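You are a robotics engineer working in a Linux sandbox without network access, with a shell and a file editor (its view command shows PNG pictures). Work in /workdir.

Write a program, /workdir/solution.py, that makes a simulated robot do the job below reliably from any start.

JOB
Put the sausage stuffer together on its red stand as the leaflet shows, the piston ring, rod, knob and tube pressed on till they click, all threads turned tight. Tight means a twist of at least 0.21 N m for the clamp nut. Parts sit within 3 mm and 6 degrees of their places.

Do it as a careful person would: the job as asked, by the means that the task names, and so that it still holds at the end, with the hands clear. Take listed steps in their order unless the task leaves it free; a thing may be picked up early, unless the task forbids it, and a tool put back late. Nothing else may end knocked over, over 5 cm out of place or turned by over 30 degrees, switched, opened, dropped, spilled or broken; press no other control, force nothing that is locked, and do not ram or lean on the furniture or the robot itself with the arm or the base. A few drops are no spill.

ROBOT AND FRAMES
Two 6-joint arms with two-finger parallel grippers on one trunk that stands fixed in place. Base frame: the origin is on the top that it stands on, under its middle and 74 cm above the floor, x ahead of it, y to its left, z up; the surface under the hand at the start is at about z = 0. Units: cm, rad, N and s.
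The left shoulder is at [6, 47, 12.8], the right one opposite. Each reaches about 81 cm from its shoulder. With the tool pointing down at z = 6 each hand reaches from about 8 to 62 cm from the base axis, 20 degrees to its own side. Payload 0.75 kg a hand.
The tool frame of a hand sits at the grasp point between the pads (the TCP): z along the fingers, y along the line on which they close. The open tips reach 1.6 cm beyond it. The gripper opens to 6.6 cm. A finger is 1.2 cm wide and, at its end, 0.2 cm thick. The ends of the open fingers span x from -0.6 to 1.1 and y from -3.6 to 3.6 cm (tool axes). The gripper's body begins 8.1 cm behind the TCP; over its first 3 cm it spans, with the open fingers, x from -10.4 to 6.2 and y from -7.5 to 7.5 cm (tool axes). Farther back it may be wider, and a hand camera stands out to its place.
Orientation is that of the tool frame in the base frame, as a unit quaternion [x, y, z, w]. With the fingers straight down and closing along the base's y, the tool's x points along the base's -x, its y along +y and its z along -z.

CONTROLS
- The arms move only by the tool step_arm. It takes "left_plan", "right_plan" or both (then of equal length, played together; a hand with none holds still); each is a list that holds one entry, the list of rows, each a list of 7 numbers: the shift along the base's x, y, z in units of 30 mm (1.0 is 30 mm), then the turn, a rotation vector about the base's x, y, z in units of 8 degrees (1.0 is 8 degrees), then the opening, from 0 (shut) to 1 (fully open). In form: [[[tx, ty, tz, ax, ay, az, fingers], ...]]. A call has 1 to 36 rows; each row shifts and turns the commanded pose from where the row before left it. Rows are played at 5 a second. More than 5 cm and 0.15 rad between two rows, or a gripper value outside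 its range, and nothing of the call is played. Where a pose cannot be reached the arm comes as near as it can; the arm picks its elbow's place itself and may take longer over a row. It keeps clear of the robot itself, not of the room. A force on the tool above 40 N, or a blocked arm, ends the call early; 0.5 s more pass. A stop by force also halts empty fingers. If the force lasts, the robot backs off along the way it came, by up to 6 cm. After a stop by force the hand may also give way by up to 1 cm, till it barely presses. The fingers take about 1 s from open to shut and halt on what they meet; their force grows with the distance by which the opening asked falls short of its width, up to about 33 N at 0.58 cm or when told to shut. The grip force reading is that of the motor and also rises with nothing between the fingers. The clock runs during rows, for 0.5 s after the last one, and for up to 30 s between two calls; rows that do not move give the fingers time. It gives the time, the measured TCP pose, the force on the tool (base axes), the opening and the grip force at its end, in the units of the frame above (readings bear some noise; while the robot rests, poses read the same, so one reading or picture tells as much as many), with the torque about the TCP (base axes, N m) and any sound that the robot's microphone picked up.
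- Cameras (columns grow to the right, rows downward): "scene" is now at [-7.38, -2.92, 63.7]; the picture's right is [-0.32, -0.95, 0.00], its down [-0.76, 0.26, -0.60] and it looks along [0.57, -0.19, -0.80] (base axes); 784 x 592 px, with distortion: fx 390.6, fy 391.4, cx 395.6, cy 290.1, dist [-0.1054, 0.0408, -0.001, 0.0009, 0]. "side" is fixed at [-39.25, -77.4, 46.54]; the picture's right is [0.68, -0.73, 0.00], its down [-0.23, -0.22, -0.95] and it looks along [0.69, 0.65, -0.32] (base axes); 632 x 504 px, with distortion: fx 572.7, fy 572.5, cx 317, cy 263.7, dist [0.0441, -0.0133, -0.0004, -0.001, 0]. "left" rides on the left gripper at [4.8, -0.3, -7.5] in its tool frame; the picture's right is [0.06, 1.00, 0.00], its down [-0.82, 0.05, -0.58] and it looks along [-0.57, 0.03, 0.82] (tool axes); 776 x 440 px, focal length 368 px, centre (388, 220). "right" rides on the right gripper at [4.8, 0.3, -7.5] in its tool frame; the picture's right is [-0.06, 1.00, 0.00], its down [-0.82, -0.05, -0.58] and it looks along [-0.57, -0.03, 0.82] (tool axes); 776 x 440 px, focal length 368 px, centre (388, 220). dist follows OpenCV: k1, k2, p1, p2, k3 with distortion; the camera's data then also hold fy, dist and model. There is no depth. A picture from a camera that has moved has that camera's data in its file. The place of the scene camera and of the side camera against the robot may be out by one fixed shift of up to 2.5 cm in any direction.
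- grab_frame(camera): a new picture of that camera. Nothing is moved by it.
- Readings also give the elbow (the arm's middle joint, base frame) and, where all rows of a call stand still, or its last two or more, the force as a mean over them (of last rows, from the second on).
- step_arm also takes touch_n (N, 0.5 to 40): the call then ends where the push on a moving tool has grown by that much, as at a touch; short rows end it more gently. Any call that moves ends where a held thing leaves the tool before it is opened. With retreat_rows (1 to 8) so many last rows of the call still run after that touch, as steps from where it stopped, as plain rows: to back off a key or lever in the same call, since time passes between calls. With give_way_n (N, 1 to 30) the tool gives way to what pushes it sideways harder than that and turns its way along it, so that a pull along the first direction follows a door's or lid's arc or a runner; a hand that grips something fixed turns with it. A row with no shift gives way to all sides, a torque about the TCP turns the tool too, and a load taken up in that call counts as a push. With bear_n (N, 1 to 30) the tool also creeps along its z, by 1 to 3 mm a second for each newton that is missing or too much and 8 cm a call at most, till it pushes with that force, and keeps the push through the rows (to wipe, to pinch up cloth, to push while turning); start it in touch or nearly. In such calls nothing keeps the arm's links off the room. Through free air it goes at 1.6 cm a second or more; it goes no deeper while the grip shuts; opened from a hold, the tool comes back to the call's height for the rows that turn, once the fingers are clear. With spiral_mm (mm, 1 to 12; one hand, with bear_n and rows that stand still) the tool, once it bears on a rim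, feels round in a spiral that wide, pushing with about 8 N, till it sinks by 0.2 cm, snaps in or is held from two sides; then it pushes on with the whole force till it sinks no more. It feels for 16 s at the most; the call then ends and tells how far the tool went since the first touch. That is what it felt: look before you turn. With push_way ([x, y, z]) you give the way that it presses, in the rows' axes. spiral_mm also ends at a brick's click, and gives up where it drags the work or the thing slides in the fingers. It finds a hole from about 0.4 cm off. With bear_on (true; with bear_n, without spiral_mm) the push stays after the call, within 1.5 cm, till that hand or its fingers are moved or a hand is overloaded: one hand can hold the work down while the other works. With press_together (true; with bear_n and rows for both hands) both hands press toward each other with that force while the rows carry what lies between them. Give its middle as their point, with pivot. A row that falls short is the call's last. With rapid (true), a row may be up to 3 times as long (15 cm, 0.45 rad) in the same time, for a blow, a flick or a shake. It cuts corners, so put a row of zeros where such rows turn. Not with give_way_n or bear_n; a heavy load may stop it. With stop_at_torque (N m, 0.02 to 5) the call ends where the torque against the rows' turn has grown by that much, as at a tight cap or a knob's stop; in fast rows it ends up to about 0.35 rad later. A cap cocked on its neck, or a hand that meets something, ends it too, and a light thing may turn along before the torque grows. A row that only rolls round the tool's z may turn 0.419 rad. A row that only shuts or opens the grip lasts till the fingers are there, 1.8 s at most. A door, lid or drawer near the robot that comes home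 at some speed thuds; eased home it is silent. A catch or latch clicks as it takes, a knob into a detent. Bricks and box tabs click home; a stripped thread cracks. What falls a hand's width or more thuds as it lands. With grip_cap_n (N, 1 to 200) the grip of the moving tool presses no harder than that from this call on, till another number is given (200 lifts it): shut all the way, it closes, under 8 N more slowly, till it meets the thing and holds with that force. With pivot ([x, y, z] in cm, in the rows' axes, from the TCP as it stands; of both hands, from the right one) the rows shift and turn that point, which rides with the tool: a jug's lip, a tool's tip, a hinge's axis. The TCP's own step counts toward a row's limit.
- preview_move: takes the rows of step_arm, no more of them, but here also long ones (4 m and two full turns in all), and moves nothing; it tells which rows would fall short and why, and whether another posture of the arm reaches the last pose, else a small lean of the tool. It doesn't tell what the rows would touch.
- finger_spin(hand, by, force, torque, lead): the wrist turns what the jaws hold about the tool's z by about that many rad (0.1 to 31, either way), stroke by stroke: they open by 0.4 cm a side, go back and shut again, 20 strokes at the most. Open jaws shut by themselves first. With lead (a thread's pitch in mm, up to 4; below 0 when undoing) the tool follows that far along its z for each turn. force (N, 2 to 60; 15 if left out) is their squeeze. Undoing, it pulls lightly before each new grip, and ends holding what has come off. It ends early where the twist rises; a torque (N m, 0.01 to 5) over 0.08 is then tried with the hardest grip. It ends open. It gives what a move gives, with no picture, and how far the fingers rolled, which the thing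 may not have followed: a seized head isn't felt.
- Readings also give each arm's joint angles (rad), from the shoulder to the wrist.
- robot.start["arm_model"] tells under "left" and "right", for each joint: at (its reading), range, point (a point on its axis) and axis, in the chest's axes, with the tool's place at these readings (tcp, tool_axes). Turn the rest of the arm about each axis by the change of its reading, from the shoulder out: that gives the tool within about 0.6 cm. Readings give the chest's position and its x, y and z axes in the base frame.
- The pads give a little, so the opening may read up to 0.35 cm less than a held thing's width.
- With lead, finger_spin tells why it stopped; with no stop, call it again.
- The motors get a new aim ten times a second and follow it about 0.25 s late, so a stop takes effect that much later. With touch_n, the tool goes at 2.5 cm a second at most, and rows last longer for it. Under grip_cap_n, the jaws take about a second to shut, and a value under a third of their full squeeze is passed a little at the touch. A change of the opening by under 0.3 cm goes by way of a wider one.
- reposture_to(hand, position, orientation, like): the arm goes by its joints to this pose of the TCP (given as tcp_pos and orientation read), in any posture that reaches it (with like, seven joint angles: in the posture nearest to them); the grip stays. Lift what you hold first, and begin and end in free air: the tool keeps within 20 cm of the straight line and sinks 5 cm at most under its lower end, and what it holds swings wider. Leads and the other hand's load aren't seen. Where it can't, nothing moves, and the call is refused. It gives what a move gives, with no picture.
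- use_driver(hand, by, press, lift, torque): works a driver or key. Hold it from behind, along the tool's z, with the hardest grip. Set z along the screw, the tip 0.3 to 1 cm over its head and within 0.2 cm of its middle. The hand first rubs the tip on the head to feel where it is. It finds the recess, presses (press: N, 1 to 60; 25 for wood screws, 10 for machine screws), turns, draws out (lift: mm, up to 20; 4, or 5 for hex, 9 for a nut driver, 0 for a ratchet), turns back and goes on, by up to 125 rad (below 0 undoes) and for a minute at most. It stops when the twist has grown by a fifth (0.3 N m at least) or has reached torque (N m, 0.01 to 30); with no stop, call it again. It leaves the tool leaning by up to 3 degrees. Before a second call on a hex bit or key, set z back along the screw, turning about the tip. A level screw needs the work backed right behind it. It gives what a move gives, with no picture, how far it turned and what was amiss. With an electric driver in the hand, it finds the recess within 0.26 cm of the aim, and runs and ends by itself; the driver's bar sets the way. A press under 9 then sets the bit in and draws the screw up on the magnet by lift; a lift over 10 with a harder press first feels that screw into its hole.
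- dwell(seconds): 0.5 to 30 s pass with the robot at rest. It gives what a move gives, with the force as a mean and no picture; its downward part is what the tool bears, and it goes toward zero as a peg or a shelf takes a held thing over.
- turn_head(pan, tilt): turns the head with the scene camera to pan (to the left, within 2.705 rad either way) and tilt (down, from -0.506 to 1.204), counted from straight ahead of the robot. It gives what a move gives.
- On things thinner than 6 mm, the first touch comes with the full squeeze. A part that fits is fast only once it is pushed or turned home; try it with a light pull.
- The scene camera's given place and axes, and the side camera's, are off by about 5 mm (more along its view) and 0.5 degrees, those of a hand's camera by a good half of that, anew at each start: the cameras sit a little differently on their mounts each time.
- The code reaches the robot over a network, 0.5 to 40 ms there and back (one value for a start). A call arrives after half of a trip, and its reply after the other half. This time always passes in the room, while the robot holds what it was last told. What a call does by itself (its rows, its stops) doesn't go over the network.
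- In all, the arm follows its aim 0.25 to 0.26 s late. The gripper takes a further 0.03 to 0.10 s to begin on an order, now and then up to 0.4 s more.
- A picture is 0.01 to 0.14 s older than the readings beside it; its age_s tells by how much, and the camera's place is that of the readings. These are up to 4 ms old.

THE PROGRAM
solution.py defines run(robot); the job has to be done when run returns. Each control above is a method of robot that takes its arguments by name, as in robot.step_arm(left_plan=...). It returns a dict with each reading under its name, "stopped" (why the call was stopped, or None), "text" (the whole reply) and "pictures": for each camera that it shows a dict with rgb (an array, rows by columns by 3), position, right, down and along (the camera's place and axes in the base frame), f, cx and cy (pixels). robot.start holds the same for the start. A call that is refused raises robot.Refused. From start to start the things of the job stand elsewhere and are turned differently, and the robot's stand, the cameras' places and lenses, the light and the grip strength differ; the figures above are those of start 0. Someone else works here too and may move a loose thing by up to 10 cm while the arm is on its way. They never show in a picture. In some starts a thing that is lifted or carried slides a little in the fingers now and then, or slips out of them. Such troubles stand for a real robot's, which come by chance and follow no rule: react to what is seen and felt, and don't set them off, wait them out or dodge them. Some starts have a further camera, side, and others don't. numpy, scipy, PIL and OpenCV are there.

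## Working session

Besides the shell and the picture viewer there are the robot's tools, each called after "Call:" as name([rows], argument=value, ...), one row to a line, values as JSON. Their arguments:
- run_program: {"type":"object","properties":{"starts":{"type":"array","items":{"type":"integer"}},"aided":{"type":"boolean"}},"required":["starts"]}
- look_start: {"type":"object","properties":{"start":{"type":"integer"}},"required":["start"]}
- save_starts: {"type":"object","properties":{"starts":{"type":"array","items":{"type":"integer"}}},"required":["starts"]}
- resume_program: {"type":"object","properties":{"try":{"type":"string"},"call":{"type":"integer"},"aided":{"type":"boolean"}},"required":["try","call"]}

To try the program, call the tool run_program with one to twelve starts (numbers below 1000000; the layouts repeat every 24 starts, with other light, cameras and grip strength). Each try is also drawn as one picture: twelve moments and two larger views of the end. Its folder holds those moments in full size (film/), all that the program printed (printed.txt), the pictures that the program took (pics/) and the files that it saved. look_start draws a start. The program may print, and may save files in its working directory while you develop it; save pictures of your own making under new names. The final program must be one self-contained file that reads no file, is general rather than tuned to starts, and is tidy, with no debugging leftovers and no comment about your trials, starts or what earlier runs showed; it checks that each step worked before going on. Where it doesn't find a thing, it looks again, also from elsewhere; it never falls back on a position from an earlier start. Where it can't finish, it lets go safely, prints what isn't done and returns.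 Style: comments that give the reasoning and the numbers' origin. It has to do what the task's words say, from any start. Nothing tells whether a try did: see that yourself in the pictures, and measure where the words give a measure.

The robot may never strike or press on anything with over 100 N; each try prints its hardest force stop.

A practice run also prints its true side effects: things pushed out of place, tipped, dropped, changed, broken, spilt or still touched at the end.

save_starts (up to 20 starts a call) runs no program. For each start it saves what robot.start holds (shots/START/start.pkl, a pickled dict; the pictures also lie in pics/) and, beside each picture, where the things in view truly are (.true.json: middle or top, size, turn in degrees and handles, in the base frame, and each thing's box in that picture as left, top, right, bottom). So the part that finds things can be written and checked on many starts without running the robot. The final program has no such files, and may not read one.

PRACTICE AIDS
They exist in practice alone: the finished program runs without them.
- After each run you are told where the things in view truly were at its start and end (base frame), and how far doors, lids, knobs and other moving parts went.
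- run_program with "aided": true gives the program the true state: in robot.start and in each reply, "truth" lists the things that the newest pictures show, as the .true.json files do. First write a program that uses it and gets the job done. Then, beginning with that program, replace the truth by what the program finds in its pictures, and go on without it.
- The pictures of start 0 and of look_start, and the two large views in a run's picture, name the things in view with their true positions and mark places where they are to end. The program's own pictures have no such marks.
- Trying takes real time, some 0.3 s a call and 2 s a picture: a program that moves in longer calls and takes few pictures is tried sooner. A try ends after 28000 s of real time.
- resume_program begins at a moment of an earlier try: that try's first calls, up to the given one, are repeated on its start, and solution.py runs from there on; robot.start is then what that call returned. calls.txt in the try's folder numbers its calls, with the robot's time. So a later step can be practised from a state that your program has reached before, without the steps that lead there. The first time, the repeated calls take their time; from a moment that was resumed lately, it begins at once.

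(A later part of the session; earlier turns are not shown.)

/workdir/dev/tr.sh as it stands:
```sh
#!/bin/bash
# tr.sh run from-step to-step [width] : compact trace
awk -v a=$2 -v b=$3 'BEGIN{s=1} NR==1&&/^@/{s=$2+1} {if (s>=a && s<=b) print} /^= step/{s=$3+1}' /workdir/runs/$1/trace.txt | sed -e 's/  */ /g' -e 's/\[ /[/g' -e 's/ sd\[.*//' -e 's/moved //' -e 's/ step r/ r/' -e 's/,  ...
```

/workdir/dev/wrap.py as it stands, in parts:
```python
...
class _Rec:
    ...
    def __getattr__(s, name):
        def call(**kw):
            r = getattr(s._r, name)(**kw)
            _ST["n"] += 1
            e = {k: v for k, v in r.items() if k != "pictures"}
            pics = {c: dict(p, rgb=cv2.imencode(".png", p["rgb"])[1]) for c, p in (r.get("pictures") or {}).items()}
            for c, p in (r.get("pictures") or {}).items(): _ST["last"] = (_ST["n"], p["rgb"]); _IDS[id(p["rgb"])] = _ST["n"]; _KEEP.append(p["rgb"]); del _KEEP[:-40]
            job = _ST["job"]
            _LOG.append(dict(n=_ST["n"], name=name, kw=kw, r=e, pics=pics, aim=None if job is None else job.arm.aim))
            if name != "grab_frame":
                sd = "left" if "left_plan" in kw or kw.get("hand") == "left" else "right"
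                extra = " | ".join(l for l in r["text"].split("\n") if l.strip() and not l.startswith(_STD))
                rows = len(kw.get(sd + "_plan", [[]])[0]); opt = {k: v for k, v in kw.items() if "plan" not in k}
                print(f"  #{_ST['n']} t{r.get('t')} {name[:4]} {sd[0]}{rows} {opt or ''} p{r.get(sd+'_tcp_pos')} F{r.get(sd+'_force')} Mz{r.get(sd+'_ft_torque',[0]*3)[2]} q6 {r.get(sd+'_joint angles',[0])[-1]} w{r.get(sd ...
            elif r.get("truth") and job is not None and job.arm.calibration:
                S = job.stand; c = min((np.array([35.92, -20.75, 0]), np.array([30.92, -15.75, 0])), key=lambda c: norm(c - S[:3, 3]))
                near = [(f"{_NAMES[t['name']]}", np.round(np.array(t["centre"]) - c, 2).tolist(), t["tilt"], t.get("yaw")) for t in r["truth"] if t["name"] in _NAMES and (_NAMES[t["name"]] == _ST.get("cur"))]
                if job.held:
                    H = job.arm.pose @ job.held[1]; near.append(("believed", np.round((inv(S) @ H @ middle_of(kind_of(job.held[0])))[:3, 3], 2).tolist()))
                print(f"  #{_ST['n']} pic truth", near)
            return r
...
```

```bash
cd /workdir; sed -i 's/c = min((np.array(\[35.92, -20.75, 0\]), np.array(\[30.92, -15.75, 0\])), key/c = min([np.array([x, y, 0]) for x in (35.9, 30.9) for y in (-20.78, -15.78)], key/' dev/wrap.py; for s in 100 101 102 103 104 105 106 107 108 109 110 111; do echo "== $s"; grep -v -e "^ " -e "^[<>={]" -e "^stand " -e "^$" runs/021_start$s/trace.txt | uniq -c | cut -c1-150; done; dev/tr.sh 021_start105 4 4 190 | grep -v -e "fit loose" -e measure_held| head -60
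```

```text
== 100
== 101
      1 barrel: the barrel has been moved
      3 barrel: the barrel is nowhere to be seen
      1 bush: a pose is out of reach
      6 bush: the bush can't be reached
      1 Traceback (most recent call last):
== 102
      1 barrel: the barrel has been moved
      7 nut 1: there is no clear way for the arm
      1 Traceback (most recent call last):
== 103
      1 tube: there is no clear way for the arm
== 104
      1 barrel: the barrel has been moved
== 105
      1 seal: the arm ran into something
      1 ring: the arm ran into something
      6 ring: there is no room to put the ring in
      1 Traceback (most recent call last):
== 106
      7 piston: there is no clear way for the arm
      1 Traceback (most recent call last):
== 107
      1 ring: the arm ran into something
      6 ring: there is no room to put the ring in
      1 Traceback (most recent call last):
== 108
      1 ring: the ring has been moved
      1 ring: the arm ran into something
      1 bush: the bush doesn't go in
      1 bush: the arm ran into something
      1 Traceback (most recent call last):
== 109
      7 ring: the ring could not be gripped
      1 Traceback (most recent call last):
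== 110
      1 Traceback (most recent call last):
== 111
      3 bush: the bush doesn't go in
> pick [ring]
 #69 t111.2 r20 p[19.22 -34.05 6.48] F[2.5 0.7 5.5] Mz0.04 q6 -0.068 w6.57 g0.0 stops so far: 1 the hardest at 46 N
 #70 pic truth [(ring [-11.42 -18.15 2.1] 0 88.0)]
 fit confirm ring share 0.75 mm[1.63 0.72 1.35] deg[0.11 -0.23 0.01] at[-11.36 -18.13 1.8 ] axis[-0.23 -0.11]
 #71 t112.2 r2 p[19.28 -33.78 4.66] F[0.8 1.3 5.9] Mz0.0 q6 -0.049 w6.57 g0.1 stops so far: 1 the hardest at 46 N
 settled [-0.2 0.04 -0.01]
 #72 t113.2 r2 p[19.25 -33.84 3.74] F[0.0 2.4 6.4] Mz0.06 q6 -0.058 w6.57 g0.0 stops so far: 1 the hardest at 46 N
 #73 t114.7 r2 p[19.23 -33.85 3.72] F[3.2 2.2 -0.1] Mz-0.02 q6 -0.058 w5.08 g24.5 stops so far: 1 the hardest at 46 N
 #74 t116.0 r4 p[19.21 -33.74 6.25] F[-0.3 0.2 -9.4] Mz-0.04 q6 -0.059 w5.08 g24.9 stops so far: 1 the hardest at 46 N
> bring [4 5.6]
 #75 pic truth [(ring [-11.42 -18.05 4.6] 1 88.0) (believed [-11.35 -18.06 4.63])]
 fit firm ring share 0.75 mm[-0.04 0.43 0.14] deg[1.37 -0.86 -0.03] at[-11.35 -18.02 4.3 ] axis[-1.33 -1.71]
 #76 t123.1 r29 p[30.81 -15.97 11.97] F[1.0 1.8 5.1] Mz0.07 q6 -0.079 w5.08 g25.5 stops so far: 1 the hardest at 46 N
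> enter [0.76]
 #77 pic truth [(ring [-0.12 0.05 10.3] 1 97.0) (believed [-0.01 0.04 10.42])]
 fit firm ring share 0.82 mm[-0.13 0.39 0.45] deg[0.74 0.19 -0.05] at[-0.02 0.03 10.1 ] axis[0.69 0.68]
 fit sight_stand stand share 0.90 mm[0.54 -0.25 0.81] deg[0.07 -0.03 -0.16] at[0.05 -0.02 0.08] axis[-0.03 -0.07]
 #78 t124.3 r2 p[31.0 -16.06 9.18] F[2.6 2.7 6.1] Mz-0.01 q6 -0.073 w5.08 g25.0 stops so far: 1 the hardest at 46 N
 #79 t125.7 r4 p[30.86 -16.04 8.92] F[3.1 2.1 5.6] Mz0.01 q6 -0.075 w5.08 g25.1 stops so far: 1 the hardest at 46 N
 #80 t127.0 r4 p[30.95 -16.17 8.98] F[2.3 2.2 5.8] Mz0.0 q6 -0.077 w5.08 g25.2 stops so far: 1 the hardest at 46 N
 #81 t128.4 r4 p[30.78 -16.2 9.01] F[1.8 1.6 5.8] Mz0.06 q6 -0.072 w5.08 g24.7 stops so far: 1 the hardest at 46 N
 #82 t129.7 r4 p[30.78 -16.17 9.03] F[2.3 2.9 4.9] Mz0.02 q6 -0.079 w5.08 g24.8 stops so far: 1 the hardest at 46 N
 #83 t131.1 r4 p[30.83 -16.09 8.99] F[2.5 1.9 5.3] Mz0.04 q6 -0.075 w5.08 g25.0 stops so far: 1 the hardest at 46 N
 #84 t132.4 r4 p[30.79 -16.02 9.08] F[1.4 0.5 3.8] Mz-0.02 q6 -0.066 w5.08 g25.5 stops so far: 1 the hardest at 46 N
 #85 t133.8 r4 p[30.92 -16.13 9.08] F[1.9 1.4 5.5] Mz0.02 q6 -0.077 w5.08 g24.7 stops so far: 1 the hardest at 46 N
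 settled [0.18 -0.28 -0.05]
 #86 t135.1 r4 p[31.01 -16.02 8.36] F[-1.1 -0.6 14.8] Mz0.06 q6 -0.072 w5.08 g24.7 stops so far: 1 the hardest at 46 N
 lower to -0.09: 0.45 aside(base) [1.02 0.97 0. ]
 #87 t136.5 r4 p[30.96 -16.01 9.8] F[-1.6 -1.9 -7.0] Mz-0.06 q6 -0.072 w5.08 g24.9 stops so far: 1 the hardest at 46 N
 lower to 1.76: 1.88 aside(base) [0.55 1.08 0. ]
 #88 pic truth [(ring [0.08 0.05 8.3] 10 97.0) (believed [0.12 0.04 8.31])]
 fit firm ring share 0.75 mm[-0.09 0.39 0.31] deg[1.15 0.05 -0.02] at[0.12 0.05 7.95] axis[-0.2 -0.67]
 fit sight_stand stand share 0.91 mm[0.43 -0.48 0.35] deg[0.03 -0.02 -0.21] at[0.04 -0.05 0.04] axis[-0.02 -0.03]
 #89 t137.7 r2 p[31.09 -15.98 9.31] F[12.5 17.1 0.9] Mz0.26 q6 -0.108 w5.08 g25.0 stops so far: 1 the hardest at 46 N
 #90 t139.1 r4 p[31.12 -16.0 9.28] F[9.5 8.8 9.5] Mz0.39 q6 -0.108 w5.08 g25.2 stops so far: 1 the hardest at 46 N
 #91 t140.4 r4 p[31.11 -15.97 9.24] F[8.8 10.3 11.2] Mz0.23 q6 -0.108 w5.08 g25.0 stops so far: 1 the hardest at 46 N
 #92 t141.8 r4 p[31.04 -15.93 9.19] F[10.2 14.9 9.0] Mz0.52 q6 -0.115 w5.08 g25.1 stops so far: 1 the hardest at 46 N
 #93 t143.1 r4 p[30.97 -15.95 9.26] F[13.4 19.8 14.7] Mz0.6 q6 -0.117 w5.08 g24.9 stops so far: 1 the hardest at 46 N
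 #94 t144.4 r4 p[30.98 -15.94 9.23] F[12.1 16.8 14.0] Mz0.66 q6 -0.115 w5.08 g24.7 stops so far: 1 the hardest at 46 N
 #95 t145.8 r4 p[30.99 -15.91 9.18] F[14.4 22.9 15.3] Mz0.69 q6 -0.115 w5.08 g24.5 stops so far: 1 the hardest at 46 N
 #96 t147.2 r4 p[30.97 -15.93 9.16] F[14.1 24.5 16.5] Mz0.76 q6 -0.117 w5.08 g24.8 stops so far: 1 the hardest at 46 N
 #97 t148.5 r4 p[30.96 -15.93 9.14] F[17.1 26.8 16.8] Mz0.81 q6 -0.119 w5.08 g24.9 stops so far: 1 the hardest at 46 N
 settled [0.88 4.89 2.06]
 #98 t149.9 r4 p[31.08 -15.8 8.68] F[12.7 26.3 24.0] Mz0.73 q6 -0.106 w5.08 g25.0 stops so far: 1 the hardest at 46 N
 lower to -0.09: 0.92 aside(base) [1.87 6.49 0. ]
 #99 t151.1 r3 p[30.79 -15.83 8.76] F[-2.5 -2.8 -0.9] Mz-0.01 q6 -0.112 w5.08 g25.1 stops so far: 2 the hardest at 46 N | stopped in row 3 : the force on the tool passed its limit at 42 N (t
ring: the arm ran into something
> lay_down []
> bring [4 5.6]
 #100 pic truth [(ring [-0.12 0.55 7.3] 2 99.0) (believed [-0.05 0.51 7.38])]
 fit firm ring share 0.65 mm[-0.07 -0.1 -0.16] deg[-1.31 0.84 -0. ] at[-0.05 0.5 7.01] axis[0.15 0.68]
ring: there is no room to put the ring in
> lay_down []
> bring [4 5.6]
 #101 pic truth [(ring [-0.12 0.55 7.3] 2 99.0) (believed [-0.06 0.5 7.39])]
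 fit firm ring share 0.86 mm[-0.02 -0. 0.01] deg[-0.01 0.01 -0. ] at[-0.07 0.49 7.04] axis[1.03 2.43]
ring: there is no room to put the ring in
> lay_down []
> bring [4 5.6]
 #102 pic truth [(ring [-0.12 0.55 7.3] 2 99.0) (believed [-0.06 0.5 7.39])]
```

```bash
cd /workdir; sed -i 's/-e "s\/\x27\/\/g"/-e "s\/\x27\/\/g" -e "s\/stops so far[^|]*\/\/"/' dev/tr.sh; dev/tr.sh 021_start111 7 8 150 | grep -e "fit check" -e "lower to [01]\.[02][09]" -e "pic truth" -e "^[a-z]" | sed -n '5,60p'; dev/tr.sh 021_start108 7 8 150 | grep -e "fit check" -e "lower to [01]\.[02][09]" -e "^[a-z]" | head -30
```

```text
 #126 pic truth [(yoke [-0.12 0.05 19.4] 1 90.0)]
 fit check yoke share 0.25 mm[0.4 3.39 0.77] deg[0.2 -0.1 -0.88] at[0.02 0.33 17.65] axis[-0.08 -0.16]
 fit check rod share 0.67 mm[0.3 0.2 0.16] deg[0.04 -0.1 0. ] at[-0.03 0.01 6.89] axis[-0.08 -0. ]
 #128 pic truth [(bush [-11.02 5.75 1.0] 0 -91.0)]
 #134 pic truth [(bush [-11.02 5.75 3.7] 0 -90.0) (believed [-10.94 5.77 3.53])]
 #136 pic truth [(bush [-0.02 0.05 24.8] 0 -126.0) (believed [-0.08 0.05 24.81])]
 #142 pic truth [(bush [-0.02 -0.15 20.7] 0 -125.0) (believed [-0.04 -0.07 20.67])]
 lower to 0.29: 1.17 aside(base) [-0.64 -0.6 0. ]
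 #147 pic truth [(bush [0.08 0.35 20.8] 1 -126.0) (believed [0.07 0.34 20.85])]
 lower to 0.29: 1.13 aside(base) [-0.28 0.13 0. ]
 #152 pic truth [(bush [-0.02 0.35 20.9] 1 -125.0) (believed [0.01 0.34 20.88])]
 lower to 0.29: 1.13 aside(base) [-0.18 -0.38 0. ]
 #158 pic truth [(bush [0.08 0.15 20.9] 1 -125.0) (believed [0.05 0.22 20.91])]
 lower to 0.29: 1.14 aside(base) [-0.55 0.65 0. ]
 #164 pic truth [(bush [0.08 0.35 20.9] 1 -125.0) (believed [0.01 0.43 20.89])]
 lower to 0.29: 1.14 aside(base) [-0.04 0.95 -0. ]
 #171 pic truth [(bush [-0.02 0.45 20.8] 0 -125.0) (believed [-0.08 0.47 20.81])]
 lower to 0.29: 1.12 aside(base) [-0.2 0.86 -0. ]
 #176 pic truth [(bush [-0.02 0.35 20.9] 0 -125.0) (believed [0.03 0.37 20.94])]
 lower to 0.29: 1.13 aside(base) [-0.37 0.83 0. ]
 #182 pic truth [(bush [0.08 0.45 21.0] 1 -125.0) (believed [0.07 0.51 20.97])]
 lower to 0.29: 1.12 aside(base) [-0.3 0.32 0. ]
 #188 pic truth [(bush [0.08 0.25 20.9] 1 -125.0) (believed [0.05 0.3 20.87])]
 lower to 0.29: 1.10 aside(base) [0.06 0.23 -0. ]
 #193 pic truth [(bush [0.08 0.25 20.9] 0 -125.0) (believed [0.12 0.32 20.9])]
 lower to 0.29: 1.12 aside(base) [-0.27 0.47 0. ]
 #198 pic truth [(bush [-0.02 0.45 20.9] 0 -125.0) (believed [-0.05 0.49 20.88])]
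 lower to 0.29: 1.13 aside(base) [0.03 -0.02 -0. ]
 #206 pic truth [(bush [0.08 0.25 20.8] 0 -125.0) (believed [0.03 0.26 20.77])]
 lower to 0.29: 1.12 aside(base) [0.48 0.28 -0. ]
 #211 pic truth [(bush [0.18 0.35 21.0] 0 -125.0) (believed [0.22 0.4 20.93])]
 lower to 0.29: 1.12 aside(base) [0.02 0.71 -0. ]
 #216 pic truth [(bush [-0.02 0.25 20.9] 0 -125.0) (believed [-0.0 0.27 20.86])]
 lower to 0.29: 1.11 aside(base) [-0.06 -0.17 0. ]
bush: the bush doesnt go in
 #227 pic truth [(bush [-17.62 9.85 1.0] 0 124.0)]
 #233 pic truth [(bush [-17.62 9.85 3.6] 0 124.0) (believed [-17.57 9.79 3.5])]
 #235 pic truth [(bush [-0.02 -0.05 24.8] 0 101.0) (believed [0.04 0.03 24.81])]
 #239 pic truth [(bush [-0.02 -0.05 20.6] 0 100.0) (believed [-0.01 -0.02 20.63])]
 lower to 0.29: 1.21 aside(base) [0.25 0.21 -0. ]
 #246 pic truth [(bush [0.08 0.35 20.8] 1 100.0) (believed [0.05 0.33 20.81])]
 lower to 0.29: 1.11 aside(base) [-0.23 0.89 -0. ]
 #256 pic truth [(bush [-0.02 0.35 20.8] 1 100.0) (believed [-0.05 0.35 20.81])]
 lower to 0.29: 1.14 aside(base) [0.61 -0.4 -0. ]
 #264 pic truth [(bush [0.18 0.25 20.9] 0 99.0) (believed [0.16 0.27 20.87])]
 lower to 0.29: 1.15 aside(base) [-0.13 0.31 -0. ]
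 #270 pic truth [(bush [-0.02 0.25 20.9] 0 100.0) (believed [-0.04 0.29 20.9])]
 lower to 0.29: 1.14 aside(base) [-0.07 -0.27 0. ]
 #277 pic truth [(bush [0.08 0.35 20.9] 1 99.0) (believed [0.03 0.4 20.88])]
 lower to 0.29: 1.12 aside(base) [0.05 0.09 0. ]
 #281 pic truth [(bush [-0.02 0.45 20.9] 1 99.0) (believed [0.0 0.42 20.85])]
 lower to 0.29: 1.15 aside(base) [-0.3 0.06 0. ]
 #287 pic truth [(bush [-0.02 0.25 20.8] 0 100.0) (believed [-0.01 0.29 20.82])]
 lower to 0.29: 1.14 aside(base) [-0.32 0.07 0. ]
 #292 pic truth [(bush [-0.02 0.45 20.9] 0 99.0) (believed [-0.07 0.47 20.85])]
 lower to 0.29: 1.12 aside(base) [-0.02 0.43 -0. ]
 fit check yoke share 0.34 mm[-0.33 2.97 0.79] deg[0.13 0.05 0.86] at[-0.01 0.25 17.65] axis[0.07 -0.08]
 fit check rod share 0.67 mm[0.27 0.58 0.24] deg[-0.03 -0.01 0. ] at[0.03 0.02 6.9 ] axis[0.01 0.08]
 lower to 0.29: 1.26 aside(base) [1.42 -0.9 -0. ]
 lower to 0.29: 1.26 aside(base) [-0.02 -0.53 0. ]
 lower to 0.29: 1.28 aside(base) [1.27 -0.39 -0. ]
 lower to 0.29: 1.31 aside(base) [0.88 -0.67 0. ]
 lower to 0.29: 1.30 aside(base) [0.43 -0.61 0. ]
 lower to 0.29: 1.27 aside(base) [0.88 -0.01 -0. ]
 lower to 0.29: 1.31 aside(base) [0.06 -1.1 0. ]
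 lower to 0.29: 1.33 aside(base) [0.37 0.17 -0. ]
 lower to 0.29: 1.35 aside(base) [0.47 -0.57 -0. ]
 lower to 0.29: 1.34 aside(base) [1.14 -1.08 -0. ]
 lower to 0.29: 1.31 aside(base) [0.43 0.45 0. ]
 lower to 0.29: 1.36 aside(base) [0.91 -0. -0. ]
 lower to 0.29: 1.50 aside(base) [1.92 0.63 -0. ]
 lower to 0.29: 1.57 aside(base) [1.33 2.01 -0. ]
bush: the bush doesnt go in
bush: the arm ran into something
 lower to 0.29: 1.16 aside(base) [0.12 -0.25 0. ]
 lower to 0.29: 1.17 aside(base) [0.82 0.47 -0. ]
 lower to 0.29: 1.15 aside(base) [0.08 0.22 -0. ]
 lower to 0.29: 1.03 aside(base) [0.32 -0.05 -0. ]
 lower to 0.29: 1.14 aside(base) [0.57 0.5 -0. ]
 lower to 0.29: 1.15 aside(base) [0.08 0.16 -0. ]
 lower to 0.29: 1.17 aside(base) [0.27 0.23 -0. ]
 lower to 0.29: 1.23 aside(base) [-0.16 0.05 0. ]
 lower to 0.29: 1.01 aside(base) [0.33 0.58 -0. ]
 lower to 0.29: 1.02 aside(base) [0.46 0.37 -0. ]
 lower to 0.29: 0.87 aside(base) [0.36 0.3 -0. ]
 lower to 0.29: 1.05 aside(base) [-0.38 -0.25 0. ]
```

```bash
cd /workdir; for s in 111 108; do dev/tr.sh 021_start$s 7 7 170 | grep -v -e measure_held -e "fit loose" | tail -22; done; grep -h "fit check yoke" runs/021_*/trace.txt | cut -c1-130
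```

```text
 lower to 3.80: 3.79 aside(base) [0.93 -1.45 0. ]
> enter [3.16]
 #120 pic truth [(yoke [0.18 -0.15 21.9] 0 90.0) (believed [0.19 -0.18 21.99])]
 fit firm yoke share 0.93 mm[-0.34 0.09 0.19] deg[0.12 0.33 -0.09] at[0.19 -0.18 21.4 ] axis[-0.27 0.05]
 fit sight_stand stand share 1.00 mm[-0.49 -0.17 -0.16] deg[-0.03 0.05 0.02] at[-0.05 -0.02 -0.02] axis[0.05 0.04]
 #121 t184.0 r1 p[30.97 -15.78 22.79] F[1.3 1.8 3.2] Mz-0.02 q6 -0.609 w3.93 g33.2 
 settled [-0.22 -0.04 -0.42]
 #122 t185.4 r4 p[30.94 -15.78 21.45] F[0.7 1.1 3.8] Mz0.02 q6 -0.613 w3.93 g32.8 
 lower to 2.31: 2.18 aside(base) [-0.48 -0.06 0. ]
 #123 t187.3 r7 p[30.92 -15.83 20.54] F[2.3 2.8 30.4] Mz0.13 q6 -0.609 w3.93 g32.5 
 lower to -0.30: 1.28 aside(base) [-0.33 -0.04 0. ]
> let_go [5 6]
 #124 t188.2 r2 p[30.93 -15.79 19.91] F[-0.6 1.2 -6.5] Mz0.01 q6 -0.609 w5.04 g0.1 
 #125 t190.2 r7 p[30.93 -15.78 26.08] F[-8.4 -8.7 -7.1] Mz-0.02 q6 -0.618 w5.04 g0.0 
 #126 pic truth [(yoke [-0.12 0.05 19.4] 1 90.0)]
> check [yoke]
 fit sight_stand stand share 0.79 mm[-0.2 -0.22 -0.26] deg[-0.04 0.02 0.02] at[-0.02 -0.02 -0.03] axis[0.02 0.04]
 fit check yoke share 0.25 mm[0.4 3.39 0.77] deg[0.2 -0.1 -0.88] at[0.02 0.33 17.65] axis[-0.08 -0.16]
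> check [rod]
 fit sight_stand stand share 0.80 mm[-0.19 -0.22 -0.25] deg[-0.04 0.02 0.02] at[-0.02 -0.02 -0.02] axis[0.02 0.04]
 fit check rod share 0.67 mm[0.3 0.2 0.16] deg[0.04 -0.1 0. ] at[-0.03 0.01 6.89] axis[-0.08 -0. ]
= step 7 mount (yoke,) done at call 126
 fit sight_stand stand share 0.96 mm[-0.02 -0.65 -0.25] deg[-0.07 0.03 -0.02] at[-0. -0.06 -0.02] axis[0.03 0.07]
 #190 t279.5 r1 p[35.52 -20.73 23.34] F[12.6 10.6 5.7] Mz0.06 q6 -0.853 w3.96 g25.8 
 #191 t280.8 r4 p[35.4 -20.83 23.24] F[13.1 11.4 5.9] Mz0.01 q6 -0.852 w3.96 g25.1 
 #192 t282.2 r4 p[35.52 -20.78 23.3] F[12.7 10.3 5.4] Mz0.06 q6 -0.855 w3.96 g26.3 
 #193 t283.5 r4 p[35.48 -20.76 23.35] F[11.5 10.4 3.9] Mz0.01 q6 -0.853 w3.96 g25.3 
 #194 t284.8 r4 p[35.44 -20.67 23.29] F[12.3 10.9 2.9] Mz0.0 q6 -0.85 w3.96 g25.3 
 settled [-0.38 0.23 -0.25]
 #195 t286.2 r4 p[35.49 -20.71 22.2] F[12.9 10.9 4.6] Mz-0.01 q6 -0.855 w3.96 g25.5 
 lower to 2.31: 2.42 aside(base) [0.09 -0.14 0. ]
 #196 t288.1 r7 p[35.43 -20.63 20.73] F[3.5 3.4 25.4] Mz0.07 q6 -0.852 w3.96 g26.1 
 lower to -0.30: 0.95 aside(base) [-0.25 0.94 -0. ]
> let_go [5 6]
 #197 t289.0 r2 p[35.43 -20.61 20.33] F[-3.3 -3.5 -8.0] Mz0.0 q6 -0.852 w5.04 g0.1 
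 #198 t291.0 r7 p[35.29 -20.75 26.46] F[-11.7 -8.7 -8.8] Mz-0.04 q6 -0.855 w5.04 g0.0 
 #199 pic truth [(yoke [-0.02 0.05 19.4] 0 -90.0)]
> check [yoke]
 fit sight_stand stand share 0.91 mm[0.19 -0.6 -0.26] deg[-0.05 0.02 -0.06] at[0.02 -0.06 -0.03] axis[0.02 0.05]
 fit check yoke share 0.34 mm[-0.33 2.97 0.79] deg[0.13 0.05 0.86] at[-0.01 0.25 17.65] axis[0.07 -0.08]
> check [rod]
 fit sight_stand stand share 0.91 mm[0.19 -0.59 -0.25] deg[-0.05 0.02 -0.06] at[0.02 -0.06 -0.03] axis[0.02 0.05]
 fit check rod share 0.67 mm[0.27 0.58 0.24] deg[-0.03 -0.01 0. ] at[0.03 0.02 6.9 ] axis[0.01 0.08]
= step 7 mount (yoke,) done at call 199
    fit check yoke share 0.94 moved mm[-0.69 -0.08  0.94] deg[-0.12 -0.    0.21] at[-0.05 -0.04 17.68] axis[0.   0.13] sd[0.06 0.1
    fit check yoke share 0.93 moved mm[ 0.47 -0.48  1.5 ] deg[ 0.02 -0.1  -0.2 ] at[ 0.06 -0.08 17.72] axis[-0.07  0.03] sd[0.06 0
    fit check yoke share 0.93 moved mm[-0.55 -0.91  2.06] deg[-0.2  -0.08 -0.1 ] at[-0.07 -0.11 17.78] axis[0.03 0.22] sd[0.06 0.1
    fit check yoke share 0.91 moved mm[-0.92 -0.35  1.32] deg[-0.07 -0.02  0.02] at[-0.1  -0.04 17.68] axis[0.03 0.11] sd[0.06 0.1
    fit check yoke share 0.95 moved mm[-0.31 -0.65  1.55] deg[ 0.13  0.02 -0.06] at[-0.05 -0.08 17.72] axis[ 0.08 -0.1 ] sd[0.06 0
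    fit check yoke share 0.34 moved mm[-0.33  2.97  0.79] deg[0.13 0.05 0.86] at[-0.01  0.25 17.65] axis[ 0.07 -0.08] sd[0.09 0.19
    fit check yoke share 0.99 moved mm[ 0.2  -1.17  1.64] deg[-0.07 -0.05  0.06] at[ 0.04 -0.15 17.73] axis[-0.    0.11] sd[0.06 0
    fit check yoke share 0.25 moved mm[0.4  3.39 0.77] deg[ 0.2  -0.1  -0.88] at[ 0.02  0.33 17.65] axis[-0.08 -0.16] sd[0.12 0.21
```

```bash
cd /workdir; ls; wc -l src/*.py; cat build.sh; ls runs | tail -30
```

```text
build.sh
dev
mont.py
pics
runs
shots
solution.py
src
start0
v
  195 src/a_geo.py
   53 src/b_parts.py
  133 src/c_see.py
  174 src/c_see2.py
   68 src/d_kin.py
   82 src/d_kin2.py
   92 src/e_room.py
  232 src/f_arm.py
  521 src/g_job.py
    6 src/h_run.py
 1556 total
#!/bin/bash
# ./build.sh [final | runs/NNN_startS/stateK.pkl]
cd /workdir
if [ "$1" = final ]; then cat src/*.py > solution.py; else cat src/*.py dev/wrap.py > solution.py; fi
if [ -f "$1" ]; then echo "_RESUME = '$(base64 -w0 $1)'" >> solution.py; fi
python -c "import runpy;runpy.run_path('solution.py')" && echo built
010_start0
010_start9
011_start0
012_start0
012_start9
013_start0
014_start0
014_start3
014_start9
015_start0
016_start0
017_start0
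020_start0
020_start1
020_start3
020_start4
020_start7
020_start9
021_start100
021_start101
021_start102
021_start103
021_start104
021_start105
021_start106
021_start107
021_start108
021_start109
021_start110
021_start111
```

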